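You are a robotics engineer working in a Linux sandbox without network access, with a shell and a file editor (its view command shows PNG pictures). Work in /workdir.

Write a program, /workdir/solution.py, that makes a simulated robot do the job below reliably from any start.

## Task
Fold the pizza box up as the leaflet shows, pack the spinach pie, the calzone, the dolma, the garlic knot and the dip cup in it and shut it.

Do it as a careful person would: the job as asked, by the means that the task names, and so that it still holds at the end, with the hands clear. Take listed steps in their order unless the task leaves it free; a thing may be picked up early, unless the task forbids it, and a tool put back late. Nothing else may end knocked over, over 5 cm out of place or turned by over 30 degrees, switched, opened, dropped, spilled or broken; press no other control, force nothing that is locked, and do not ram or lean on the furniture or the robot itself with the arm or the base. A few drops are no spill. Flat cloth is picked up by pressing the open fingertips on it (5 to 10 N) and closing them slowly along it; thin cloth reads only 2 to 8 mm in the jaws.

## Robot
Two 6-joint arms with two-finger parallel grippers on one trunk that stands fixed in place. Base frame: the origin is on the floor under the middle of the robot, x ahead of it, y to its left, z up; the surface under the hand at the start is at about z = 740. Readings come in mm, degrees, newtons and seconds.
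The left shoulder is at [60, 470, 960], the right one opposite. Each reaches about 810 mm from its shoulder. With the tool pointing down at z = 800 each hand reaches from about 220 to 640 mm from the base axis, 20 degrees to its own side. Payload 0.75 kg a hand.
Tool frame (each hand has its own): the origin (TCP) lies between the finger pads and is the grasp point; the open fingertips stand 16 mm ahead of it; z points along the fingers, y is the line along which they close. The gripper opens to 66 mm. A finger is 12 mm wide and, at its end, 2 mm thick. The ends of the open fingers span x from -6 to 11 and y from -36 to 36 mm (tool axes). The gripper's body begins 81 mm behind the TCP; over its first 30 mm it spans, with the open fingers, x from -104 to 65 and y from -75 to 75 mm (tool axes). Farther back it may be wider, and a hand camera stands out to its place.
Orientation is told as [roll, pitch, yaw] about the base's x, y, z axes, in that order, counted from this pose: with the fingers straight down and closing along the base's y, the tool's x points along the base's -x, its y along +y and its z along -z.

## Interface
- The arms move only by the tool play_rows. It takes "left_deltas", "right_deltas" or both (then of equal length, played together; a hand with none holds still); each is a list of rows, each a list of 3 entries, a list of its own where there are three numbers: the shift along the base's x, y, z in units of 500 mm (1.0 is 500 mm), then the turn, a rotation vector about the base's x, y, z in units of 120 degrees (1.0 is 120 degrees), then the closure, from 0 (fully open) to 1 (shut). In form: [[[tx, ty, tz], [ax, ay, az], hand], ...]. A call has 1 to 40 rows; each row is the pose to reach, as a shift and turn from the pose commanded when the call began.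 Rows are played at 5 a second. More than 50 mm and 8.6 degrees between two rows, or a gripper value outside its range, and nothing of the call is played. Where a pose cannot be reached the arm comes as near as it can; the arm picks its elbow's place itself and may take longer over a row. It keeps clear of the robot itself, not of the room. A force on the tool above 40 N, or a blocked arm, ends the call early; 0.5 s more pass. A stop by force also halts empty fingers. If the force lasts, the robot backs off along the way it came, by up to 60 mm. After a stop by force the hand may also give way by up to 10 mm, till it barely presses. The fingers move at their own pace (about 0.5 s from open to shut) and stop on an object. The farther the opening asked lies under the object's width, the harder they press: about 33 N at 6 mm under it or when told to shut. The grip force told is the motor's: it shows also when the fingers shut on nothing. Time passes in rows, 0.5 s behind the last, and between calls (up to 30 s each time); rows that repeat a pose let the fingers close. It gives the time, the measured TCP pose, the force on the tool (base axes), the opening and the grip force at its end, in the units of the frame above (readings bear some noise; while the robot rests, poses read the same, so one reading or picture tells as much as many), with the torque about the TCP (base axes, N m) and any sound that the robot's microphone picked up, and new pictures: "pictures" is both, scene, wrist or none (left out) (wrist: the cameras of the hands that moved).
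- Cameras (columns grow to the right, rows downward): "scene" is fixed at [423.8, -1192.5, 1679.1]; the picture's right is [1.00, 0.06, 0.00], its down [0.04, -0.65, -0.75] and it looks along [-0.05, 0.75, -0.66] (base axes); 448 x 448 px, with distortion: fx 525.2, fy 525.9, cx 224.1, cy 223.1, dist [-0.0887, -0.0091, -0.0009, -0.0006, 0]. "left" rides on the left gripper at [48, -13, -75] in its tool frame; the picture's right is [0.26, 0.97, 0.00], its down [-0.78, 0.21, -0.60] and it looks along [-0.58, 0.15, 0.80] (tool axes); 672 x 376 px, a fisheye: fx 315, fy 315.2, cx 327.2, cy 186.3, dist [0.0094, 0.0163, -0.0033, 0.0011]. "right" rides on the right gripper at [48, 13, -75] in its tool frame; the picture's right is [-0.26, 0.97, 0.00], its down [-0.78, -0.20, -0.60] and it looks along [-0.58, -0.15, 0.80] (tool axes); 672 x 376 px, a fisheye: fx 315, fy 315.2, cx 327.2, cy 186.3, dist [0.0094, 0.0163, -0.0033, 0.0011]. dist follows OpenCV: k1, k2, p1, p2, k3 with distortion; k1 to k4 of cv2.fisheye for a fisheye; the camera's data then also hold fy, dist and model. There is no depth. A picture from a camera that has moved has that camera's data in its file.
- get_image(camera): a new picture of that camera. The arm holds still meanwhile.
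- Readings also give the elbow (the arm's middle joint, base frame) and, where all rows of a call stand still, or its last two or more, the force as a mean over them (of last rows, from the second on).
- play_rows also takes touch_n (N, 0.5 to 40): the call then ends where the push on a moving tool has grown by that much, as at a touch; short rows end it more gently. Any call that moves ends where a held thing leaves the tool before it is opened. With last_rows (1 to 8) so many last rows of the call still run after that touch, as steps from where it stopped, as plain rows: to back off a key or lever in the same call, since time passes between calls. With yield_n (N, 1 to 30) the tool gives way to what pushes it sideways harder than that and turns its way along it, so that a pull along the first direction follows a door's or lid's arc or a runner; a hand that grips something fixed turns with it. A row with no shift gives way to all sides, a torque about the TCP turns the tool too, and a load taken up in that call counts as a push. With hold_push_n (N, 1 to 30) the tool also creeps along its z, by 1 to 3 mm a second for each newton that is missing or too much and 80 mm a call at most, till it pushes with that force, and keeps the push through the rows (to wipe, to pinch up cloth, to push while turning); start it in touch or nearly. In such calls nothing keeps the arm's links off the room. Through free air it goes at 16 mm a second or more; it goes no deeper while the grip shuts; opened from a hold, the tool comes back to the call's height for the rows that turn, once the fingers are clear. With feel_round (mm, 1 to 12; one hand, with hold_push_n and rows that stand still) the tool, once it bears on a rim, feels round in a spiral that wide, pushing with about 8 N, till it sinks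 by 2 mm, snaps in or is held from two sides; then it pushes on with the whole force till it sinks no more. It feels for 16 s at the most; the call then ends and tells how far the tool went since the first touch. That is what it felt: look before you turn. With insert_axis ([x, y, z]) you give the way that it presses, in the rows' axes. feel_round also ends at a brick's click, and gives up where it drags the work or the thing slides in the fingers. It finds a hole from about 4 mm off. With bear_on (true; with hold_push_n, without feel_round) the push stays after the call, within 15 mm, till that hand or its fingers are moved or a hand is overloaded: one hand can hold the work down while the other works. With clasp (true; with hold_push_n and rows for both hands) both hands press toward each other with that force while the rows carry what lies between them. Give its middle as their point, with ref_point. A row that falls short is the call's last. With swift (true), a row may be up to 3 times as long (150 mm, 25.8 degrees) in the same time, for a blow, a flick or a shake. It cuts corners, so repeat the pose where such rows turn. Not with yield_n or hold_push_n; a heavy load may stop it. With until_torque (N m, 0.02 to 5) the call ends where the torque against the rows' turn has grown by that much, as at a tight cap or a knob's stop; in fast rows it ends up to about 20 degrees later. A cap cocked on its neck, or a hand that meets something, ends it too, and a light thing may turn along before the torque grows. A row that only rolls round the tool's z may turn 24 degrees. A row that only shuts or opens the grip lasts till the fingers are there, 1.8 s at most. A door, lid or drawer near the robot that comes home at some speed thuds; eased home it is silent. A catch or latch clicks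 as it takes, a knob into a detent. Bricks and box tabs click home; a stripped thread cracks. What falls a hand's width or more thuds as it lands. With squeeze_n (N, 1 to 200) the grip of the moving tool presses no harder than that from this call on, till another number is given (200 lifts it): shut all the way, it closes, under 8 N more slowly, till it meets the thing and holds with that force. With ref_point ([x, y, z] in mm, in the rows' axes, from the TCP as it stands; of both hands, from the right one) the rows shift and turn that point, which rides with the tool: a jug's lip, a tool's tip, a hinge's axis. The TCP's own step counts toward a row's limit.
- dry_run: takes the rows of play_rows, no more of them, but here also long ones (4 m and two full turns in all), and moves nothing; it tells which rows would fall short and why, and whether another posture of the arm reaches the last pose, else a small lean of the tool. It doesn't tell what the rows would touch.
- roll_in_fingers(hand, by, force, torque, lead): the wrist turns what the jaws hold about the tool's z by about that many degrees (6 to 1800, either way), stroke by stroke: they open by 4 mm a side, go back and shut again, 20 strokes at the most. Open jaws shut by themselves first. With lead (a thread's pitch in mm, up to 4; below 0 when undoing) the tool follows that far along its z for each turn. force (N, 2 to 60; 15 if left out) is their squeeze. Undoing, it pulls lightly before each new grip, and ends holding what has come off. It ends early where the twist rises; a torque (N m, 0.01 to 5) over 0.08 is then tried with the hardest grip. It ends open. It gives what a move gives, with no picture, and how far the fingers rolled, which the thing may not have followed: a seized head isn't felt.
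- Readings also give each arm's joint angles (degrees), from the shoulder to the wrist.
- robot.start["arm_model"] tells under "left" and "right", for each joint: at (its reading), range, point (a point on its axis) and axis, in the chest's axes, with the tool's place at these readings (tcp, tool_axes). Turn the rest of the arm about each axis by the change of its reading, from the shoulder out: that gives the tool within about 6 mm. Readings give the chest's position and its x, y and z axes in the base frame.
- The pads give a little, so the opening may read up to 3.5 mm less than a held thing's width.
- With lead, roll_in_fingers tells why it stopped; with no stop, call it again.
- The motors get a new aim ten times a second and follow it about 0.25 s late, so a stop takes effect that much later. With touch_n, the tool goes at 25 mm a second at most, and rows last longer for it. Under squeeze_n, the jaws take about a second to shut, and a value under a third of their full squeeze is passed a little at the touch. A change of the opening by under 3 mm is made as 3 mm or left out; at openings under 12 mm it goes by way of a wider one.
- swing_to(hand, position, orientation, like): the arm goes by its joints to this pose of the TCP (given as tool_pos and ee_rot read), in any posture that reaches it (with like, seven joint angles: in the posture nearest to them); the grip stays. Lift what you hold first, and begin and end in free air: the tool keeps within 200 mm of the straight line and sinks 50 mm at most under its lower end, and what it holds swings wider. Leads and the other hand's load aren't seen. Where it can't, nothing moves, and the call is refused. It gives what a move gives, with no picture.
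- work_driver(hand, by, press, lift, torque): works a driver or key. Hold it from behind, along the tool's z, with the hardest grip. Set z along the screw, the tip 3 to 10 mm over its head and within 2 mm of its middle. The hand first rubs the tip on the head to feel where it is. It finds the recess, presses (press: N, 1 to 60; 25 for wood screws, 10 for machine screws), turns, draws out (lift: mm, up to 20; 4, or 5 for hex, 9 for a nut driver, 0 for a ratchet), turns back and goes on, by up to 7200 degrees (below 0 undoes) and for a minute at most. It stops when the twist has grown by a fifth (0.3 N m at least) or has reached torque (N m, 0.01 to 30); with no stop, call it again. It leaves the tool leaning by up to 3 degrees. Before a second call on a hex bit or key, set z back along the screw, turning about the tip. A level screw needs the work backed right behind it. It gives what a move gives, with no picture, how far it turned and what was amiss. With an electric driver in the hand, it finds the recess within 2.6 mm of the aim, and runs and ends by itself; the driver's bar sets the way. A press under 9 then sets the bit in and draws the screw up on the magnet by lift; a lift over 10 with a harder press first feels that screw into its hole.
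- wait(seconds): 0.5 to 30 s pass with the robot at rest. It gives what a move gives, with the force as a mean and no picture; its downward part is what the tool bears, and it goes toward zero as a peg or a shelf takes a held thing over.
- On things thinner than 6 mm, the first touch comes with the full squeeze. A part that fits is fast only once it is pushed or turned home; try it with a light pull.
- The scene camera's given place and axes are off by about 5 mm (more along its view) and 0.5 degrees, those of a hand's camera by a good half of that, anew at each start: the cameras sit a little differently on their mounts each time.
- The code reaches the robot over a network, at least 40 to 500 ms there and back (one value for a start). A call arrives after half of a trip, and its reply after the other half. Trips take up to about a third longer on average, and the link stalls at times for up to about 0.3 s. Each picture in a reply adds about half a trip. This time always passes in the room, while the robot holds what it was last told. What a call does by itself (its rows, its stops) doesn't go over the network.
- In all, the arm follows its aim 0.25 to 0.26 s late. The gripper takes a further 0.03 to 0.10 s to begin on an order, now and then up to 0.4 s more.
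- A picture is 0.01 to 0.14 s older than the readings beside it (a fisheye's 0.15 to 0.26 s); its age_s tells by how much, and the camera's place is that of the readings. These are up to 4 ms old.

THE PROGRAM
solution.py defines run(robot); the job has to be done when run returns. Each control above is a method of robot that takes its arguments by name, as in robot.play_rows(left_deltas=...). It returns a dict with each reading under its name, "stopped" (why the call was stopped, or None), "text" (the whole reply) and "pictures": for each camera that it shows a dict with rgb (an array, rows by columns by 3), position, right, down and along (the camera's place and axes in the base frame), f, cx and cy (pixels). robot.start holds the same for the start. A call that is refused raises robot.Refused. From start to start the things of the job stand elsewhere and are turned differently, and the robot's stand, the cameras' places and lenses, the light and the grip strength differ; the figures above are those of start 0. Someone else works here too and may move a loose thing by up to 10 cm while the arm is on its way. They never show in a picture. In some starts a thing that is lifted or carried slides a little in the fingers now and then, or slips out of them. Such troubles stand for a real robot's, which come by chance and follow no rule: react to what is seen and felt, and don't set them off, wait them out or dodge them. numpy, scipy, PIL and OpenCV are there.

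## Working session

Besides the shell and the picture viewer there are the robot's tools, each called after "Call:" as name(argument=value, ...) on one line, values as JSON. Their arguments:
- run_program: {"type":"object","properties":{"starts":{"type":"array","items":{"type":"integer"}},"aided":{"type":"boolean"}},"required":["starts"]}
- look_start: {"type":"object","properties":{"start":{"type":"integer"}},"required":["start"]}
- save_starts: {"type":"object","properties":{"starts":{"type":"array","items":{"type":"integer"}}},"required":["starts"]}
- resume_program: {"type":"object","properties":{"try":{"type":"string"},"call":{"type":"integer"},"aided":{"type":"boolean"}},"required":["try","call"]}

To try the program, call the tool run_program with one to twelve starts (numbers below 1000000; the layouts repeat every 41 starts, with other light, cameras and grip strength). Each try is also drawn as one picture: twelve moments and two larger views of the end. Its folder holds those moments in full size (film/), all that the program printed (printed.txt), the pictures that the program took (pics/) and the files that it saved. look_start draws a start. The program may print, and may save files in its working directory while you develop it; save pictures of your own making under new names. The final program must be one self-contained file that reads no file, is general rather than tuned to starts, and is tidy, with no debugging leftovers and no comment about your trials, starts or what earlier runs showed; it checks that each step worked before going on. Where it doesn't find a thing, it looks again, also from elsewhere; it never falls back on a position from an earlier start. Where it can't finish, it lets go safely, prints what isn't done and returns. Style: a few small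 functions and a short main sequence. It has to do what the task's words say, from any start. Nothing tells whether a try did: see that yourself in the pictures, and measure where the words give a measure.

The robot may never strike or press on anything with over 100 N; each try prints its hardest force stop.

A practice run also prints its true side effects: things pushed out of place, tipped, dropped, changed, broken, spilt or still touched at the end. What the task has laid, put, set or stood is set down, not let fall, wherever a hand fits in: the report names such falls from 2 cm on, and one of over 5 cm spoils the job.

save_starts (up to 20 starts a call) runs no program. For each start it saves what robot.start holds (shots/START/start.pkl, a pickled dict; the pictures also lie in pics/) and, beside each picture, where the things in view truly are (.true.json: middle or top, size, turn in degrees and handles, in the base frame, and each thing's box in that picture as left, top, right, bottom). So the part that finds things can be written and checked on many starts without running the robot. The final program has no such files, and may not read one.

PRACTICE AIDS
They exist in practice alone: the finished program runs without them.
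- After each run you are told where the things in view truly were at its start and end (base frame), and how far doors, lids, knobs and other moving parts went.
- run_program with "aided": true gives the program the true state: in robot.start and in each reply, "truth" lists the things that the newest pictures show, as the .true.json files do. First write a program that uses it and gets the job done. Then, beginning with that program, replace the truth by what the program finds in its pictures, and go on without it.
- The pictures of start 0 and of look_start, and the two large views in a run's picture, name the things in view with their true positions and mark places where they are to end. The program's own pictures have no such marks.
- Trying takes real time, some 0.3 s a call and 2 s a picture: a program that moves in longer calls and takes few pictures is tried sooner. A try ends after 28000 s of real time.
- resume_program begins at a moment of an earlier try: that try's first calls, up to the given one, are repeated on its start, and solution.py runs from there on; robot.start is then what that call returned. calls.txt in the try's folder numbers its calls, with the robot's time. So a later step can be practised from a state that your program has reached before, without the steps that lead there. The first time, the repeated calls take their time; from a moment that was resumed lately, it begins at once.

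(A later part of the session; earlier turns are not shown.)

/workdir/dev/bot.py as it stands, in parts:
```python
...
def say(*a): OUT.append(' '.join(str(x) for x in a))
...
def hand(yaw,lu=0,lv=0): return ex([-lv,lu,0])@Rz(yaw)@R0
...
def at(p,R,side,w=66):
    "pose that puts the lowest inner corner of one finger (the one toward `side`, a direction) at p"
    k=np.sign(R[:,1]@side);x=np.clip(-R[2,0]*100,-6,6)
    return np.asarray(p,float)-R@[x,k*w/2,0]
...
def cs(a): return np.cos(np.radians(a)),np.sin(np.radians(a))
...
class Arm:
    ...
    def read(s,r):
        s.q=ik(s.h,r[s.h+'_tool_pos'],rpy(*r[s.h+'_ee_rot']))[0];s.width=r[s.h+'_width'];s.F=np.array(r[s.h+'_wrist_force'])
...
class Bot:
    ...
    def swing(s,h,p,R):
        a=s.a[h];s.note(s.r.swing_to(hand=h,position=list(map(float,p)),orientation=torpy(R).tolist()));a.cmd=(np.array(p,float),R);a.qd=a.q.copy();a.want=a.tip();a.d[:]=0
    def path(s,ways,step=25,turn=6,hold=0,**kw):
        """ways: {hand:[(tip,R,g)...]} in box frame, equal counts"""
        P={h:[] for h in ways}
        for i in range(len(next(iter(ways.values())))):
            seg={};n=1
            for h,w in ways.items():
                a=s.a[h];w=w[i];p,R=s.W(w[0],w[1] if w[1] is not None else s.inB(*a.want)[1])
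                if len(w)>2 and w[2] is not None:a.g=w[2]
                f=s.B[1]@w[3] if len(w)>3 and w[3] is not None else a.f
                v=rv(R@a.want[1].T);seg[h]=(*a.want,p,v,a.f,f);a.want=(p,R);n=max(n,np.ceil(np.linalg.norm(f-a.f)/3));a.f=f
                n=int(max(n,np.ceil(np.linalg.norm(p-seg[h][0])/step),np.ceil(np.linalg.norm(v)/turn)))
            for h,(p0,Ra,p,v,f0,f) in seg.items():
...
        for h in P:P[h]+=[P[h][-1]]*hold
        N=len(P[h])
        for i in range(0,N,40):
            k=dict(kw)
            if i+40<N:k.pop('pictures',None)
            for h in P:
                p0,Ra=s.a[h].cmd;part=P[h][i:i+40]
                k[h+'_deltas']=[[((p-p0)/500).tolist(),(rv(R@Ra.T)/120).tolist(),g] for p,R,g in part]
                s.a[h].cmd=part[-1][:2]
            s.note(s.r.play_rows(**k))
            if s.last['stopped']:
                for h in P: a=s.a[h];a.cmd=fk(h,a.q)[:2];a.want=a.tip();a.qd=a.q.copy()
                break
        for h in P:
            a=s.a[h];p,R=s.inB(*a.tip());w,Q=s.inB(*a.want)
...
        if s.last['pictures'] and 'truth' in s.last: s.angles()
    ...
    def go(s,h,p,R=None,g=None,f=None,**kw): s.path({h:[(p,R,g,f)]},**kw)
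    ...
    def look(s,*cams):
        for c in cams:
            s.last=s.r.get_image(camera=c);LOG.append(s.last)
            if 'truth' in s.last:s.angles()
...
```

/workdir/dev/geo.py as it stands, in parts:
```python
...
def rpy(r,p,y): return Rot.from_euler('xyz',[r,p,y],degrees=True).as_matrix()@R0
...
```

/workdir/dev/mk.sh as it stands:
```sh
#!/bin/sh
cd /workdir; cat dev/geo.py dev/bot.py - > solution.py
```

```bash
cd /workdir/dev; python3 - <<'E'
import pickle
L=pickle.load(open('../runs/020_start0/log.pkl','rb'))
for i in (9,10,11,19):
    print(i+1,L[i]['right_tool_pos'],[l for l in L[i]['text'].split('\n') if not l.startswith(('left_','right_','chest','time','truth'))],[k for k in L[i] if not k.startswith(('left_','right_','chest','time','truth'))])
E
```

```text
10 [290.5, 1.1, 758.9] ["left joints allow a turn about the tool's z of: [110.0, -230.0]", "right joints allow a turn about the tool's z of: [0.0, 0.0]"] ['stopped', 'text', "left joints allow a turn about the tool's z of", "right joints allow a turn about the tool's z of", 'pictures', 'cmd']
11 [290.6, 1.1, 758.9] ['right hand out of reach, approached as far as the arm can: row 1 (row 1: the arm would meet the other arm; short by 13.0 mm and 1.0 degrees)', "right joints allow a turn about the tool's z of: [0.0, 0.0]"] ['stopped', 'text', 'right hand out of reach, approached as far as the arm can', "right joints allow a turn about the tool's z of", 'pictures', 'cmd']
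12 [290.6, 1.1, 758.9] ['right hand out of reach, approached as far as the arm can: row 2 (row 2: the arm would meet the other arm; short by 5.0 mm and 0.0 degrees)', "right joints allow a turn about the tool's z of: [0.0, 0.0]"] ['stopped', 'text', 'right hand out of reach, approached as far as the arm can', "right joints allow a turn about the tool's z of", 'pictures', 'cmd']
20 [278.0, 0.2, 758.9] ["right joints allow a turn about the tool's z of: [170.0, -170.0]"] ['stopped', 'text', "right joints allow a turn about the tool's z of", 'pictures', 'cmd']
```

```bash
cd /workdir; python3 - <<'E'
s=open('dev/bot.py').read()
s=s.replace("            if s.last['stopped']:\n","            for l in s.last['text'].split('\\n'):\n                if 'out of reach' in l: say('SHORT',l[:6],l[l.find('row'):][:150]);raise SystemExit\n            if s.last['stopped']:\n")
open('dev/bot.py','w').write(s)
E
dev/mk.sh <<'E'
def main(b):
    b.swing('left',[380,250,900],rpy(0,0,-20));b.swing('right',[350,-250,900],rpy(0,0,60))
    v=0;R=hand(90,-12,0);w=66;g=1-w/66;H=[45,30,4]
    b.path({'left':[([45,30,40],hand(-90,0,25),0)],'right':[(at([-146,v,60],R,-U,w),R,g)]})
    b.go('left',[45,30,10],step=10)
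    b.go('left',H,f=[0,0,-22],step=4,hold=2)
    w=30;g=1-w/66;R=hand(90,-8,-15)
    b.go('right',at([-144,v,20],R,-U,w),R,g)
    R=hand(90,-8,0)
    b.go('right',at([-144,v,8],R,-U,w),R,step=6,hold=1)
    b.go('right',at([-144,v,-1.5],R,-U,w),step=3,hold=2,pictures='both')
    b.path({'right':[(at([-140,v,-1.5],R,-U,w),R,g,[14,0,0])],'left':[(H,None,0,[-3,0,-22])]},hold=3,pictures='both')
    for a in(3,7,12,18,25,32,40,50,60):
        c,s=cs(a);T=min(a*.3,6)
        b.go('right',at([-91.5-49*c,v,49*s-1],R,-U,w),R,g,14*np.array([c,0,-s])+T*np.array([s,0,c]),step=2,hold=1,pictures='both')
    b.go('right',at([-150,v,49*s-1],R,-U,w),R,g,[0,0,0],step=4,hold=2,pictures='both')
E
```

```text
(no output)
```

Call:
run_program(starts=[0], aided=true)

```text
start 0: the program ran to its end; ended at 41 s after 19 calls; force stops 0; side effects: side box is still touched; picture: runs/021_start0/film.png
truly, at the start (base frame, mm): pizza box middle [398.0, -18.0, 741.0], turned 173.0 degrees; spinach pie middle [447.0, 289.0, 751.0], turned -113.0 degrees; pizza box inside top [398.0, -20.0, 743.0], turned 173.0 degrees; calzone middle [420.0, 380.0, 751.0], turned -29.0 degrees; dolma middle [316.0, -420.0, 750.0], turned 179.0 degrees; garlic knot middle [314.0, -585.0, 751.0], turned -111.0 degrees; dip cup middle [571.0, 173.0, 752.0], turned -172.0 degrees; pizza box right front ear middle [299.0, 118.0, 741.0], turned to -0.0 degrees (shut 90.0, open 0.0); pizza box front wall middle [414.0, 102.0, 741.0], turned to -0.0 degrees (shut 90.0, open 0.0); pizza box wall top middle [417.0, 130.0, 741.0], turned to -0.0 degrees (shut 90.0, open 0.0); pizza box inner wall middle [421.0, 157.0, 741.0], turned to 0.0 degrees (shut 90.0, open 0.0); pizza box right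 side middle [283.0, -3.0, 741.0], turned to 0.0 degrees (shut 90.0, open 0.0); pizza box left front ear middle [529.0, 88.0, 741.0], turned to -0.0 degrees (shut 90.0, open 0.0); pizza box left side middle [513.0, -33.0, 741.0], turned to 0.0 degrees (shut 90.0, open 0.0); pizza box right back ear middle [267.0, -123.0, 741.0], turned to 0.0 degrees (shut 90.0, open 0.0); pizza box back wall middle [382.0, -138.0, 741.0], turned to -0.0 degrees (shut 90.0, open 0.0)
truly, at the end (base frame, mm): pizza box middle [400.0, -19.0, 741.0], turned 173.0 degrees; spinach pie middle [447.0, 289.0, 751.0], turned -113.0 degrees; pizza box inside top [400.0, -21.0, 743.0], turned 173.0 degrees; calzone middle [420.0, 380.0, 751.0], turned -29.0 degrees; dolma middle [316.0, -420.0, 750.0], turned 179.0 degrees; garlic knot middle [314.0, -585.0, 751.0], turned -111.0 degrees; dip cup middle [571.0, 173.0, 752.0], turned -172.0 degrees; pizza box right side middle [285.0, -5.0, 745.0], turned to 9.1 degrees (shut 90.0, open 0.0); pizza box left side middle [515.0, -33.0, 741.0], turned to 0.0 degrees (shut 90.0, open 0.0); pizza box front wall middle [414.0, 102.0, 742.0], turned to 0.0 degrees (shut 90.0, open 0.0); pizza box left front ear middle [529.0, 89.0, 742.0], turned to 0.0 degrees (shut 90.0, open 0.0); pizza box wall top middle [417.0, 129.0, 742.0], turned to -0.0 degrees (shut 90.0, open 0.0); pizza box right front ear middle [299.0, 116.0, 745.0], turned to 0.0 degrees (shut 90.0, open 0.0); pizza box right back ear middle [271.0, -125.0, 745.0], turned to 0.0 degrees (shut 90.0, open 0.0); pizza box inner wall middle [421.0, 156.0, 742.0], turned to -0.0 degrees (shut 90.0, open 0.0); pizza box back wall middle [386.0, -139.0, 741.0], turned to 0.0 degrees (shut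 90.0, open 0.0)
truly, parts that move: pizza box right front ear turns from 90 (shut) to 0 (open) degrees: -0 at the start, -0 to -0 on the way, 0 at the end; pizza box front wall turns from 90 (shut) to 0 (open) degrees: -0 at the start, -0 to -0 on the way, 0 at the end; pizza box wall top turns from 90 (shut) to 0 (open) degrees: -0 at the start, -0 to -0 on the way, -0 at the end; pizza box inner wall turns from 90 (shut) to 0 (open) degrees: 0 at the start, 0 to 0 on the way, -0 at the end; pizza box right side turns from 90 (shut) to 0 (open) degrees: 0 at the start, 0 to 28.5 on the way, 9.1 at the end; pizza box left front ear turns from 90 (shut) to 0 (open) degrees: -0 at the start, -0 to -0 on the way, 0 at the end; pizza box left side turns from 90 (shut) to 0 (open) degrees: 0 at the start, 0 to 0 on the way, 0 at the end; pizza box right back ear turns from 90 (shut) to 0 (open) degrees: 0 at the start, 0 to 0 on the way, 0 at the end
```

```bash
cd /workdir; tail -n +4 runs/$(ls runs | tail -1)/out.txt
```

```text
5 l [45 30 4.] e [-0.1 -0 0.9] F [-6 4 26.] w 66.0 
6 r [-129 6 24.] e [-0.2 -1.6 0.3] F [ 2 7 -3.] w 29.9 
7 r [-129 0 10.] e [ 0 -0 0.3] F [-2 -5 2.] w 29.9 
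8 r [-129 0 1.] e [-0.2 -0.1 -0.2] F [-3 -9 6.] w 30.1 
  (398, -18, 741, 173, 0)
9 r [-125 -0 1.] e [3.3 0.9 0.3] F [-15 -3 2.] w 32.0 
9 l [45 30 4.] e [ 0.4 -0.1 0.8] F [ 7 -2 27.] w 66.0 
  (398, -18, 741, 173, 0)
10 r [-126 -0 4.] e [ 3.6 0.6 -0.7] F [-10 9 -6.] w 31.7 
  (399, -18, 741, 173, 0) rs=2
11 r [-125 0 7.] e [ 4 -0.3 -0.6] F [-10 8 -6.] w 32.0 
  (399, -19, 741, 173, 0) rs=7
12 r [-125 -0 11.] e [ 3.7 -0.1 -2.4] F [-12 3 -6.] w 32.0 
  (399, -19, 741, 173, 0) rs=10
13 r [-123 0 16.] e [ 3.4 -1 -4.1] F [-14 1 -7.] w 32.0 
  (400, -19, 741, 173, 0) rs=13
14 r [-121 -0 22.] e [ 3.4 -0.9 -3.4] F [-13 2 -6.] w 32.0 
  (400, -19, 741, 173, 0) rs=21
15 r [-118 -0 27.] e [ 3.2 -1 -2.8] F [-12 2 -3.] w 32.0 
  (400, -19, 741, 173, 0) rs=28
16 r [-114 0 33.] e [ 53.9 -20.8 -1.8] F [ 0 1 -3.] w 29.9 
  (400, -19, 741, 173, 0) rs=9
17 r [-108 0 39.] e [ 48.6 -20.5 -3.7] F [-0 0 -3.] w 29.9 
  (400, -19, 741, 173, 0) rs=9
18 r [-101 -0 44.] e [ 42.6 -20.3 -6.1] F [-1 -1 -3.] w 29.9 
  (400, -19, 741, 173, 0) rs=9
19 r [-135 -0 44.] e [ 0.4 -0.3 -1.5] F [ 2 8 -3.] w 29.9 
  (400, -19, 741, 173, 0) rs=9
```

```bash
cd /workdir/dev; cat maps.py | head -30; python3 - <<'E'
import json,glob,numpy as np
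for s in range(40):
    T={}
    for f in glob.glob(f'../shots/{s}/pics/*.true.json'):
        d=json.load(open(f)); d=d if isinstance(d,list) else d.get('things',d)
        for t in d: T[t['name']]=t
    b=T.get('pizza box');l=T.get('leaflet')
    if s==1: print(l)
    print(s,b and (int(b['centre'][0]),int(b['centre'][1]),int(b['yaw'])),l and (int(l['centre'][0]),int(l['centre'][1]),int(l['yaw'])),end=' | ')
E
```

```text
from geo import *
def truth(s):
    T={}
    for c in ['scene','left','right']:
        for t in json.load(open(f'../shots/{s}/pics/000_{c}.true.json'))['things']: T.setdefault(t['name'],t)
    return T
if __name__=='__main__':
  S=4.;xs=np.arange(900,50,-S);ys=np.arange(700,-700,-S)
  G=np.stack(np.broadcast_arrays(xs[:,None],ys[None,:],741.),-1)
  ims=[]
  for s in range(40):
    d=pickle.load(open(f'../shots/{s}/start.pkl','rb'));c=d['pictures']['scene']
    uv=project(c,G).astype(np.float32)
    im=cv2.remap(c['rgb'],uv[...,0],uv[...,1],cv2.INTER_LINEAR)
    px=lambda p:(int((700-p[1])/S),int((900-p[0])/S))
    for x in (200,400,600): cv2.line(im,px((x,700)),px((x,-700)),(255,0,0),1)
    cv2.line(im,px((900,0)),px((0,0)),(255,0,0),1)
    for n,t in truth(s).items():
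        if n in('pizza box','spinach pie','calzone','dolma','garlic knot','dip cup'): cv2.circle(im,px(t['centre']),2,(255,0,255),-1)
    cv2.putText(im,str(s),(3,15),0,.5,(255,255,0),2)
    ims.append(im)
  for k in range(2):
    cv2.imwrite(f'maps{k}.png',np.vstack([np.hstack(ims[k*20+i*4:k*20+i*4+4]) for i in range(5)])[...,::-1])
0 (398, -18, 173) None | None
1 (312, 33, 162) None | 2 (424, -93, 10) None | 3 (338, 74, 153) None | 4 (497, -12, 174) None | 5 (358, 68, 157) None | 6 (360, 45, -5) None | 7 (329, -4, -159) None | 8 (334, 168, 177) None | 9 (370, 154, -160) None | 10 (324, -11, -149) None | 11 (434, 74, -161) None | 12 (384, 61, -171) None | 13 (450, 120, 159) None | 14 (260, -4, 163) None | 15 (378, -35, -148) None | 16 (264, 84, 171) (656, -65, -81) | 17 (401, 27, 174) None | 18 (323, -1, -178) None | 19 (448, 191, 162) None | 20 (352, 89, 168) None | 21 (402, -59, 12) None | 22 (337, -55, -150) None | 23 (337, 52, 178) None | 24 (338, 3, -176) None | 25 (426, 68, 158) None | 26 (344, 2, 171) None | 27 (314, 44, -155) None | 28 (322, 146, -170) None | 29 (388, -11, 175) None | 30 (378, 35, 149) None | 31 (407, 86, 176) None | 32 (415, -32, -156) None | 33 (443, 191, 170) None | 34 (384, 60, 177) None | 35 (432, 37, -169) None | 36 (387, 195, 151) None | 37 (479, 22, -177) None | 38 (401, 27, -161) None | 39 (369, 116, -166) None | 
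```

View /workdir/dev/maps0.png

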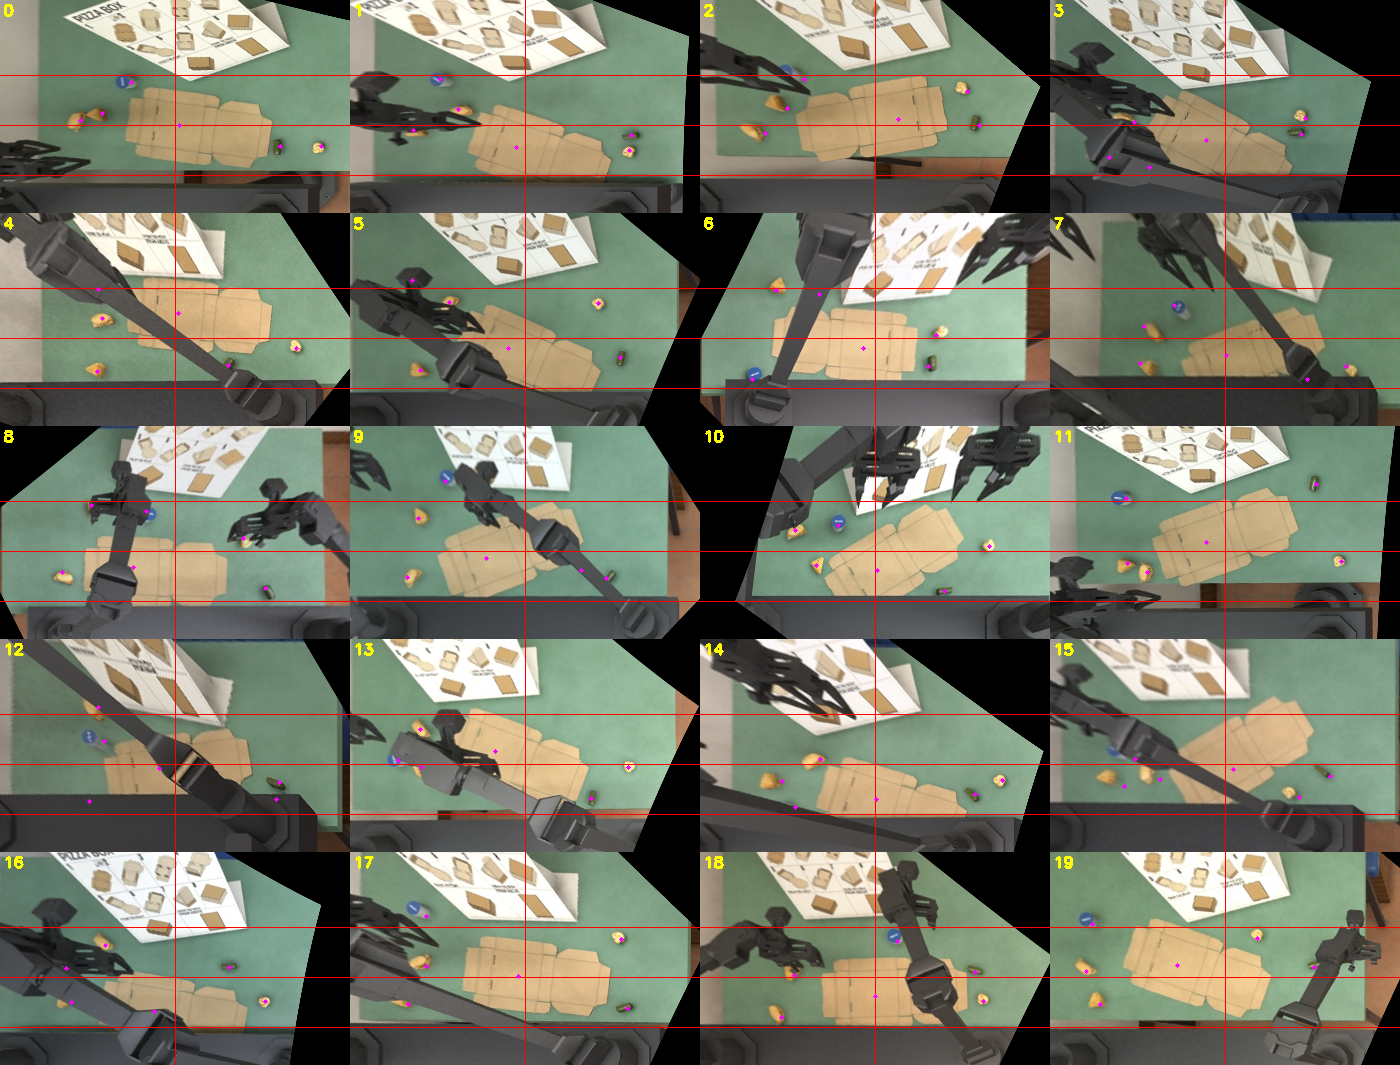

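```bash
cd /workdir; ls; ls dev; ls runs | tail -5; cat dev/geo.py; cat dev/mk.sh
```

```text
dev
pics
runs
shots
solution.py
start0
blank.pkl
bot.py
cal.pkl
fit0.py
fit1.py
geo.py
kin.py
lib0.py
maps.py
maps0.png
maps1.png
mk.sh
mont.py
scenes0.png
scenes1.png
scenes2.png
scenes3.png
st.py
st2.py
t1.py
t10.py
t11.py
t12.py
t13.py
t14.py
t15.py
t16.py
t2.py
t3.py
t4.py
t5.py
t6.py
t7.py
t8.py
t9.py
v.png
v2.png
017_start0
018_start0
019_start0
020_start0
021_start0
import numpy as np, cv2, json, pickle
from scipy.spatial.transform import Rotation as Rot
np.set_printoptions(suppress=True,precision=2,linewidth=200)
R0=np.diag([-1.,1,-1])
def rpy(r,p,y): return Rot.from_euler('xyz',[r,p,y],degrees=True).as_matrix()@R0
def torpy(R): return Rot.from_matrix(R@R0).as_euler('xyz',degrees=True)
def Rx(a): a=np.radians(a);c,s=np.cos(a),np.sin(a);return np.array([[1,0,0],[0,c,-s],[0,s,c]])
def Ry(a): a=np.radians(a);c,s=np.cos(a),np.sin(a);return np.array([[c,0,s],[0,1,0],[-s,0,c]])
def Rz(a): a=np.radians(a);c,s=np.cos(a),np.sin(a);return np.array([[c,-s,0],[s,c,0],[0,0,1]])
def unit(v): v=np.asarray(v,float);return v/np.linalg.norm(v,axis=-1,keepdims=True)
SH={'left':np.array([60,470,960.]),'right':np.array([60,-470,960.])}
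L1=np.hypot(59.5,300);A1=np.degrees(np.arctan2(59.5,300));L2=300.;L3=199.7
def ik(h,p,R):
    """joint angles q1,q2,q4,q5,q6,q7 and spare reach (mm)"""
    w=np.asarray(p)-L3*R[:,2]-SH[h]
    q1=np.degrees(np.arctan2(w[1],w[0])); r=np.hypot(w[0],w[1]); d=np.linalg.norm(w)
    spare=L1+L2-d; dd=min(d,L1+L2-1e-6)
    e=np.degrees(np.arccos(np.clip((dd*dd-L1*L1-L2*L2)/(2*L1*L2),-1,1)))
    a=np.degrees(np.arctan2(r,w[2])-np.arctan2(L2*np.sin(np.radians(e)),L1+L2*np.cos(np.radians(e))))
    q2=a-A1;q4=e+A1
    W=(Rz(q1)@Ry(q2+q4)).T@R
    q6=np.degrees(np.arccos(np.clip(W[2,2],-1,1)));q5=np.degrees(np.arctan2(W[1,2],W[0,2]));q7=np.degrees(np.arctan2(W[2,1],-W[2,0]))
    s=-1 if h=='left' else 1
    return np.array([s*q1,q2,q4,s*q5,q6,s*q7]),spare
def camR(c): return np.array([c['right'],c['down'],c['along']]).T
def project(c,P):
    X=(np.asarray(P,float)-np.asarray(c['position']))@camR(c)
    k=c['dist']
    if c['model']=='fisheye':
        r=np.hypot(X[...,0],X[...,1])+1e-9;t=np.arctan2(r,X[...,2]);t2=t*t
        s=t*(1+t2*(k[0]+t2*(k[1]+t2*(k[2]+t2*k[3]))))/r
        x,y=X[...,0]*s,X[...,1]*s
    else:
        a,b=X[...,0]/X[...,2],X[...,1]/X[...,2];r2=a*a+b*b
        s=1+r2*(k[0]+r2*(k[1]+r2*k[4]))
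        x=a*s+2*k[2]*a*b+k[3]*(r2+2*a*a);y=b*s+k[2]*(r2+2*b*b)+2*k[3]*a*b
    return np.stack([c['f']*x+c['cx'],c['fy']*y+c['cy']],-1)
def rays(c,uv):
    uv=np.asarray(uv,float);x=(uv[...,0]-c['cx'])/c['f'];y=(uv[...,1]-c['cy'])/c['fy'];k=c['dist']
    if c['model']=='fisheye':
        d=np.hypot(x,y)+1e-9;t=d.copy()
        for _ in range(10):
            t2=t*t;t=d/(1+t2*(k[0]+t2*(k[1]+t2*(k[2]+t2*k[3]))))
        v=np.stack([x/d*np.sin(t),y/d*np.sin(t),np.cos(t)],-1)
    else:
        a,b=x.copy(),y.copy()
        for _ in range(10):
            r2=a*a+b*b;s=1+r2*(k[0]+r2*(k[1]+r2*k[4]))
            a,b=(x-2*k[2]*a*b-k[3]*(r2+2*a*a))/s,(y-k[2]*(r2+2*b*b)-2*k[3]*a*b)/s
        v=unit(np.stack([a,b,np.ones_like(a)],-1))
    return v@camR(c).T
def onplane(c,uv,z):
    v=rays(c,uv);p=np.asarray(c['position']);return p+v*((z-p[2])/v[...,2])[...,None]
def loadpic(path):
    c=json.load(open(path+'.json'));c['rgb']=cv2.imread(path+'.png')[...,::-1].copy();return c
def fk(h,q):
    """q: 6 joint angles -> tcp, R, axes(6,3), points(6,3)"""
    s=-1 if h=='left' else 1
    R=Rz(s*q[0]);p=SH[h];ax=[s*R[:,2],R[:,1]];pt=[p,p]
    R=R@Ry(q[1]);p=p+R@[59.5,0,300];ax.append(R[:,1]);pt.append(p)
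    R=R@Ry(q[2]);p=p+R@[0,0,300];ax.append(s*R[:,2]);pt.append(p)
    R=R@Rz(s*q[3]);ax.append(R[:,1]);pt.append(p)
    R=R@Ry(q[4]);ax.append(s*R[:,2]);pt.append(p)
    R=R@Rz(s*q[5])
    return p+L3*R[:,2],R,np.array(ax),np.array(pt)
def jac(h,q):
    p,R,ax,pt=fk(h,q)
    return np.vstack([np.cross(ax,p-pt).T*np.pi/180,ax.T])
def toolcam(c,p,R):
    d=dict(c);d['position']=R.T@(np.array(c['position'])-p)
    for k in('right','down','along'): d[k]=R.T@np.array(c[k])
    return d
def corners(c):
    """c: camera in tool frame. Where the outer corner of each open fingertip shows on the plane z=16"""
    out=[]
    for s in(1,-1):
        xs=np.arange(-8,20,.1);ys=s*np.arange(22,48,.1)
        uv=project(c,np.stack(np.broadcast_arrays(xs[:,None],ys[None,:],16.),-1)).astype('f4')
        v=cv2.remap(c['rgb'].max(2).astype('f4'),uv[...,0],uv[...,1],cv2.INTER_LINEAR)
        dark=np.percentile(v,5);light=np.percentile(v,60)
        n,lab,stats,_=cv2.connectedComponentsWithStats((v<(dark+light)/2).astype('u1'))
        i,j=np.nonzero(lab==1+stats[1:,4].argmax())
        k=np.argsort(i-j)[-30:].astype(int)
        out.append([xs[i[k]].mean(),ys[j[k]].mean(),16])
    return np.array(out)
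#!/bin/sh
cd /workdir; cat dev/geo.py dev/bot.py - > solution.py
```

```bash
cd /workdir; cat dev/bot.py; sed -n '/^def main/,$p' solution.py
```

```text
LOG=[];OUT=[]
def say(*a): OUT.append(' '.join(str(x) for x in a))
def rv(R): return Rot.from_matrix(R).as_rotvec(degrees=True)
def ex(v): return Rot.from_rotvec(v,degrees=True).as_matrix()
def hand(yaw,lu=0,lv=0): return ex([-lv,lu,0])@Rz(yaw)@R0
TIP=np.array([2.5,0,16])
def at(p,R,side,w=66):
    "pose that puts the lowest inner corner of one finger (the one toward `side`, a direction) at p"
    k=np.sign(R[:,1]@side);x=np.clip(-R[2,0]*100,-6,6)
    return np.asarray(p,float)-R@[x,k*w/2,0]
U=np.array([1.,0,0]);V=np.array([0,1.,0]);Z=np.array([0,0,1.])
def cs(a): return np.cos(np.radians(a)),np.sin(np.radians(a))
def gtau(h,q):
    p,R,ax,pt=fk(h,q)
    ms=[(pt[1]+pt[2])/2,(pt[2]+pt[3])/2,pt[3]+100*R[:,2]];m=[.8,.7,.9]
    return np.array([sum(mm*np.cross((c_-pt[j])/1000,[0,0,-9.81])@ax[j] for k,(c_,mm) in enumerate(zip(ms,m)) if k>=[0,0,1,2,2,2][j]) for j in range(6)])
def lag(h,q,d):
    t=gtau(h,q)
    sag=np.array([0,.11*t[1]+.2,.23*t[2]-.2,.1*t[3],.22*t[4]-.08,0])
    band=np.array([.1,.07*t[1]+.25,.11*t[2]+.03,.15,.17,.15])
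    return sag-band*d
GIVE=np.array([.8,.2,.28,.7,.35,1.])
class Arm:
    def __init__(s,h,r,off):
        s.h=h;s.off=np.array(off,float);s.f=np.zeros(3);s.pt=np.zeros(3);s.d=np.zeros(6);s.bias=np.zeros((2,6))
        s.read(r);s.cmd=fk(h,s.q)[:2];s.qd=s.q.copy();s.want=s.tip();s.g=float(np.clip(1-r[h+'_width']/66,0,1))
    def read(s,r):
        s.q=ik(s.h,r[s.h+'_tool_pos'],rpy(*r[s.h+'_ee_rot']))[0];s.width=r[s.h+'_width'];s.F=np.array(r[s.h+'_wrist_force'])
    def tip(s):
        p,R=fk(s.h,s.q+s.off[:6]+s.off[9:15]*gtau(s.h,s.q))[:2];return p+R@TIP+s.off[6:9],R
    def aim(s,p,R,f):
        q,sp=ik(s.h,p-R@TIP-s.off[6:9],R);q=q-s.off[:6];q=q-s.off[9:15]*gtau(s.h,q)
        if sp<8 or q[4]<10 or abs(q[5])>172: say('BAD POSE',s.h,p,q,sp);raise SystemExit
        s.d=np.clip(s.d+(q-s.qd)/.08,-1,1);s.qd=q
        k=(s.d+1)/2
        _,_,ax,pt=fk(s.h,q);tau=np.cross(ax,p+R@s.pt-pt)@f/1000
        return fk(s.h,q+GIVE*tau-lag(s.h,q,s.d)-k*s.bias[1]-(1-k)*s.bias[0])[:2]
class Bot:
    def __init__(s,robot,offs,B):
        s.r=robot;s.last=robot.start;s.a={h:Arm(h,robot.start,offs[h]) for h in offs};s.B=B
    def W(s,p,R): return s.B[0]+s.B[1]@np.asarray(p,float),s.B[1]@R
    def inB(s,p,R): return s.B[1].T@(p-s.B[0]),s.B[1].T@R
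    def note(s,r):
        s.last=r
        for a in s.a.values(): a.read(r)
        LOG.append(dict(r,cmd={h:a.cmd for h,a in s.a.items()}))
    def swing(s,h,p,R):
        a=s.a[h];s.note(s.r.swing_to(hand=h,position=list(map(float,p)),orientation=torpy(R).tolist()));a.cmd=(np.array(p,float),R);a.qd=a.q.copy();a.want=a.tip();a.d[:]=0
    def path(s,ways,step=25,turn=6,hold=0,**kw):
        """ways: {hand:[(tip,R,g)...]} in box frame, equal counts"""
        P={h:[] for h in ways}
        for i in range(len(next(iter(ways.values())))):
            seg={};n=1
            for h,w in ways.items():
                a=s.a[h];w=w[i];p,R=s.W(w[0],w[1] if w[1] is not None else s.inB(*a.want)[1])
                if len(w)>2 and w[2] is not None:a.g=w[2]
                f=s.B[1]@w[3] if len(w)>3 and w[3] is not None else a.f
                v=rv(R@a.want[1].T);seg[h]=(*a.want,p,v,a.f,f);a.want=(p,R);n=max(n,np.ceil(np.linalg.norm(f-a.f)/3));a.f=f
                n=int(max(n,np.ceil(np.linalg.norm(p-seg[h][0])/step),np.ceil(np.linalg.norm(v)/turn)))
            for h,(p0,Ra,p,v,f0,f) in seg.items():
                P[h]+=[(*s.a[h].aim(p0+(p-p0)*k/n,ex(v*k/n)@Ra,f0+(f-f0)*k/n),s.a[h].g) for k in range(1,n+1)]
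        for h in P:P[h]+=[P[h][-1]]*hold
        N=len(P[h])
        for i in range(0,N,40):
            k=dict(kw)
            if i+40<N:k.pop('pictures',None)
            for h in P:
                p0,Ra=s.a[h].cmd;part=P[h][i:i+40]
                k[h+'_deltas']=[[((p-p0)/500).tolist(),(rv(R@Ra.T)/120).tolist(),g] for p,R,g in part]
                s.a[h].cmd=part[-1][:2]
            s.note(s.r.play_rows(**k))
            for l in s.last['text'].split('\n'):
                if 'out of reach' in l: say('SHORT',l[:6],l[l.find('row'):][:150]);raise SystemExit
            if s.last['stopped']:
                for h in P: a=s.a[h];a.cmd=fk(h,a.q)[:2];a.want=a.tip();a.qd=a.q.copy()
                break
        for h in P:
            a=s.a[h];p,R=s.inB(*a.tip());w,Q=s.inB(*a.want)
            say(len(LOG),h[0],w.round(0),'e',(p-w).round(1),'F',(s.B[1].T@a.F).round(0),'w',a.width,(s.last['stopped'] or '')[:150])
        if s.last['pictures'] and 'truth' in s.last: s.angles()
    def angles(s):
        T={t['name']:t for t in s.last['truth']};b=T.get('pizza box')
        say('     ',b and (*map(int,b['centre']),int(b['yaw']),b['tilt']),*sorted((''.join(w[0] for w in n.split()[2:]) if len(n.split())>3 else n.split()[2])+'=%d'%round(t['now']) for n,t in T.items() if abs(t.get('now',0))>.5))
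    def sync(s):
        if not s.last['pictures']: s.look('scene')
        T={t['name']:t for t in s.last['truth']};A=[0j];B=[complex(*T['pizza box']['centre'][:2])]
        for k,v in{'front wall':96.6j,'back wall':-96.7j,'left side':91.5,'right side':-91.5}.items():
            if 'pizza box '+k in T: A.append(v);B.append(complex(*T['pizza box '+k]['pivot'][:2]))
        A=np.array(A);B=np.array(B);z=((B-B.mean())*np.conj(A-A.mean())).sum();z/=abs(z);c=B.mean()-z*A.mean()
        s.B=(np.array([c.real,c.imag,740]),Rz(np.degrees(np.angle(z))));say('  sync',s.B[0].round(1),np.degrees(np.angle(z)).round(1))
    def go(s,h,p,R=None,g=None,f=None,**kw): s.path({h:[(p,R,g,f)]},**kw)
    def via(s,h,*pts,**kw): s.path({h:[p if isinstance(p,tuple) else (p,None) for p in pts]},**kw)
    def settle(s,h,tol=1.2,n=3):
        a=s.a[h]
        for _ in range(n):
            if np.linalg.norm(a.tip()[0]-a.want[0])<tol: break
            e=a.q-a.qd
            for j in range(6):
                if abs(a.d[j])>.5:a.bias[int(a.d[j]>0),j]+=.8*e[j]
            a.qd=a.q.copy();s.go(h,*s.inB(*a.want))
    def look(s,*cams):
        for c in cams:
            s.last=s.r.get_image(camera=c);LOG.append(s.last)
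            if 'truth' in s.last:s.angles()
    def save(s): pickle.dump(LOG,open('log.pkl','wb'));open('out.txt','w').write('\n'.join(OUT).replace('. ',' ').replace('  ',' ').replace('  ',' '))
OFF0={'left':[-1.02,-0.15,-0.35,2.6,-0.11,0.92,1.88,-0.94,0.87,0.0,-0.04,0.4,-0.08,-0.31,0.0],'right':[1.32,-1.59,0.84,-3.95,-3.91,-0.53,-11.96,6.64,-4.04,0.0,0.13,-0.05,0.22,-0.02,0.0]}
B0=(np.array([398,-18.1,740.]),Rz(-7.45))
def run(robot):
    b=Bot(robot,OFF0,B0)
    try: main(b)
    except SystemExit: pass
    finally: b.save()
def main(b):
    b.swing('left',[380,250,900],rpy(0,0,-20));b.swing('right',[350,-250,900],rpy(0,0,60))
    v=0;R=hand(90,-12,0);w=66;g=1-w/66;H=[45,30,4]
    b.path({'left':[([45,30,40],hand(-90,0,25),0)],'right':[(at([-146,v,60],R,-U,w),R,g)]})
    b.go('left',[45,30,10],step=10)
    b.go('left',H,f=[0,0,-22],step=4,hold=2)
    w=30;g=1-w/66;R=hand(90,-8,-15)
    b.go('right',at([-144,v,20],R,-U,w),R,g)
    R=hand(90,-8,0)
    b.go('right',at([-144,v,8],R,-U,w),R,step=6,hold=1)
    b.go('right',at([-144,v,-1.5],R,-U,w),step=3,hold=2,pictures='both')
    b.path({'right':[(at([-140,v,-1.5],R,-U,w),R,g,[14,0,0])],'left':[(H,None,0,[-3,0,-22])]},hold=3,pictures='both')
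    for a in(3,7,12,18,25,32,40,50,60):
        c,s=cs(a);T=min(a*.3,6)
        b.go('right',at([-91.5-49*c,v,49*s-1],R,-U,w),R,g,14*np.array([c,0,-s])+T*np.array([s,0,c]),step=2,hold=1,pictures='both')
    b.go('right',at([-150,v,49*s-1],R,-U,w),R,g,[0,0,0],step=4,hold=2,pictures='both')
```

View /workdir/start0/pics/000_scene.png

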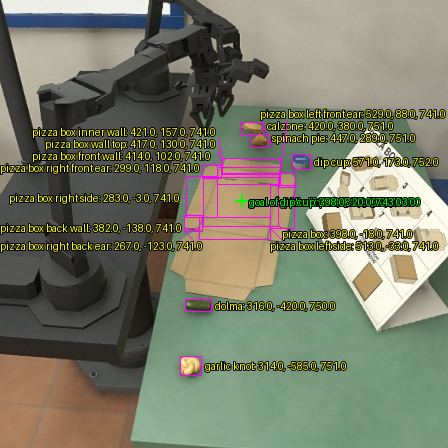

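```bash
cd /workdir; dev/mk.sh <<'E'
def main(b):
    b.swing('left',[380,250,900],rpy(0,0,-20));b.swing('right',[350,-250,900],rpy(0,0,60))
    v=0;R=hand(90,-12,0);w=66;g=1-w/66;H=[45,30,4]
    b.path({'left':[([45,30,40],hand(-90,0,25),0)],'right':[(at([-146,v,60],R,-U,w),R,g)]})
    b.go('left',[45,30,10],step=10)
    b.go('left',H,f=[0,0,-22],step=4,hold=2)
    w=30;g=1-w/66;R=hand(90,-8,-15)
    b.go('right',at([-144,v,20],R,-U,w),R,g)
    R=hand(90,-8,0)
    b.go('right',at([-144,v,8],R,-U,w),R,step=6,hold=1)
    b.go('right',at([-144,v,-1.5],R,-U,w),step=3,hold=2)
    b.path({'right':[(at([-140,v,-1.5],R,-U,w),R,g,[14,0,0])],'left':[(H,None,0,[-3,0,-22])]},hold=3)
    P=[]
    for a in(3,7,12,18,25,32):
        c,s=cs(a);T=min(a*.3,5)
        P.append((at([-91.5-49*c,v,49*s-1],R,-U,w),R,g,14*np.array([c,0,-s])+T*np.array([s,0,c])))
    b.path({'right':P},step=4,hold=1,pictures='scene')
    b.go('right',at([-150,v,49*s-1],R,-U,w),R,g,[0,0,0],step=4,hold=2,pictures='scene')
    w=60;g=1-w/66;R=hand(90,-14,-5)
    b.go('right',at([-147,v,15],R,-U,w),R,g)
    b.go('right',at([-147,v,0],R,-U,w),R,g,step=4,hold=1)
    def pt(a):
        c,s=cs(a)
        if a<90: return [-91.5-49*c-1.5*s+2,v,max(49*s-9,0)]
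        return [-91.5-38*c-1.5*s,v,38*s]
    def frc(a):
        c,s=cs(a);return 5*np.array([s,0,c])+max(0,8-a/10)*np.array([c,0,-s])
    def sweep(A):
        b.path({'right':[(at(pt(a),R,-U,w),R,g,frc(a)) for a in A]},step=4,hold=1,pictures='scene')
    sweep([10,15,20,30]);sweep([40,50,60]);sweep([70,80,90])
    b.go('right',at([-130,v,38],R,-U,w),R,g,[0,0,0],step=8,hold=2,pictures='scene')
    sweep([70,80,90,100,112])
    b.go('right',at([-120,v,38],R,-U,w),R,g,[0,0,0],step=8,hold=2,pictures='both')
    b.r.wait(seconds=25);b.look('scene')
E
cat dev/mont.py
```

```text
import sys,glob
from PIL import Image,ImageDraw
# usage: mont.py cols scale files...
cols=int(sys.argv[1]);sc=float(sys.argv[2]);fs=sys.argv[3:]
ims=[]
for f in fs:
    m=Image.open(f).convert('RGB')
    if m.size==(672,376): m=m.rotate(180)
    m=m.resize((int(m.width*sc),int(m.height*sc)),Image.BICUBIC)
    ImageDraw.Draw(m).text((3,3),f.split('/')[-1][:-4],fill=(255,255,0))
    ims.append(m)
w=max(m.width for m in ims);h=max(m.height for m in ims)
W=Image.new('RGB',(w*cols,h*((len(ims)+cols-1)//cols)))
for i,m in enumerate(ims): W.paste(m,(w*(i%cols),h*(i//cols)))
W.save('/workdir/dev/v.png')
```

Call:
run_program(starts=[0], aided=true)

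```text
start 0: the program ran to its end; ended at 72 s after 21 calls; force stops 0; side effects: side box is still touched; picture: runs/022_start0/film.png
truly, at the start (base frame, mm): pizza box middle [398.0, -18.0, 741.0], turned 173.0 degrees; spinach pie middle [447.0, 289.0, 751.0], turned -113.0 degrees; pizza box inside top [398.0, -20.0, 743.0], turned 173.0 degrees; calzone middle [420.0, 380.0, 751.0], turned -29.0 degrees; dolma middle [316.0, -420.0, 750.0], turned 179.0 degrees; garlic knot middle [314.0, -585.0, 751.0], turned -111.0 degrees; dip cup middle [571.0, 173.0, 752.0], turned -172.0 degrees; pizza box right front ear middle [299.0, 118.0, 741.0], turned to -0.0 degrees (shut 90.0, open 0.0); pizza box front wall middle [414.0, 102.0, 741.0], turned to -0.0 degrees (shut 90.0, open 0.0); pizza box wall top middle [417.0, 130.0, 741.0], turned to -0.0 degrees (shut 90.0, open 0.0); pizza box inner wall middle [421.0, 157.0, 741.0], turned to 0.0 degrees (shut 90.0, open 0.0); pizza box right side middle [283.0, -3.0, 741.0], turned to 0.0 degrees (shut 90.0, open 0.0); pizza box left front ear middle [529.0, 88.0, 741.0], turned to -0.0 degrees (shut 90.0, open 0.0); pizza box left side middle [513.0, -33.0, 741.0], turned to 0.0 degrees (shut 90.0, open 0.0); pizza box right back ear middle [267.0, -123.0, 741.0], turned to 0.0 degrees (shut 90.0, open 0.0); pizza box back wall middle [382.0, -138.0, 741.0], turned to -0.0 degrees (shut 90.0, open 0.0)
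truly, at the end (base frame, mm): pizza box middle [400.0, -19.0, 741.0], turned 173.0 degrees; spinach pie middle [447.0, 289.0, 751.0], turned -113.0 degrees; pizza box inside top [400.0, -21.0, 743.0], turned 173.0 degrees; calzone middle [420.0, 380.0, 751.0], turned -29.0 degrees; dolma middle [316.0, -420.0, 750.0], turned 179.0 degrees; garlic knot middle [314.0, -585.0, 751.0], turned -111.0 degrees; dip cup middle [571.0, 173.0, 752.0], turned -172.0 degrees; pizza box right side middle [290.0, -7.0, 758.0], turned to 40.6 degrees (shut 90.0, open 0.0); pizza box left side middle [515.0, -32.0, 741.0], turned to 0.1 degrees (shut 90.0, open 0.0); pizza box front wall middle [413.0, 101.0, 742.0], turned to 0.0 degrees (shut 90.0, open 0.0); pizza box left front ear middle [529.0, 89.0, 742.0], turned to 0.0 degrees (shut 90.0, open 0.0); pizza box wall top middle [417.0, 129.0, 742.0], turned to -0.0 degrees (shut 90.0, open 0.0); pizza box right front ear middle [304.0, 115.0, 757.0], turned to 0.0 degrees (shut 90.0, open 0.0); pizza box right back ear middle [277.0, -127.0, 757.0], turned to 0.0 degrees (shut 90.0, open 0.0); pizza box inner wall middle [420.0, 156.0, 742.0], turned to -0.0 degrees (shut 90.0, open 0.0); pizza box back wall middle [386.0, -140.0, 741.0], turned to 0.0 degrees (shut 90.0, open 0.0)
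truly, parts that move: pizza box right front ear turns from 90 (shut) to 0 (open) degrees: -0 at the start, -0 to -0 on the way, 0 at the end; pizza box front wall turns from 90 (shut) to 0 (open) degrees: -0 at the start, -0 to -0 on the way, 0 at the end; pizza box wall top turns from 90 (shut) to 0 (open) degrees: -0 at the start, -0 to -0 on the way, -0 at the end; pizza box inner wall turns from 90 (shut) to 0 (open) degrees: 0 at the start, 0 to 0 on the way, -0 at the end; pizza box right side turns from 90 (shut) to 0 (open) degrees: 0 at the start, 0 to 82.6 on the way, 40.6 at the end; pizza box left front ear turns from 90 (shut) to 0 (open) degrees: -0 at the start, -0 to -0 on the way, 0 at the end; pizza box left side turns from 90 (shut) to 0 (open) degrees: 0 at the start, 0 to 0.1 on the way, 0.1 at the end; pizza box right back ear turns from 90 (shut) to 0 (open) degrees: 0 at the start, 0 to 0.1 on the way, 0 at the end
```

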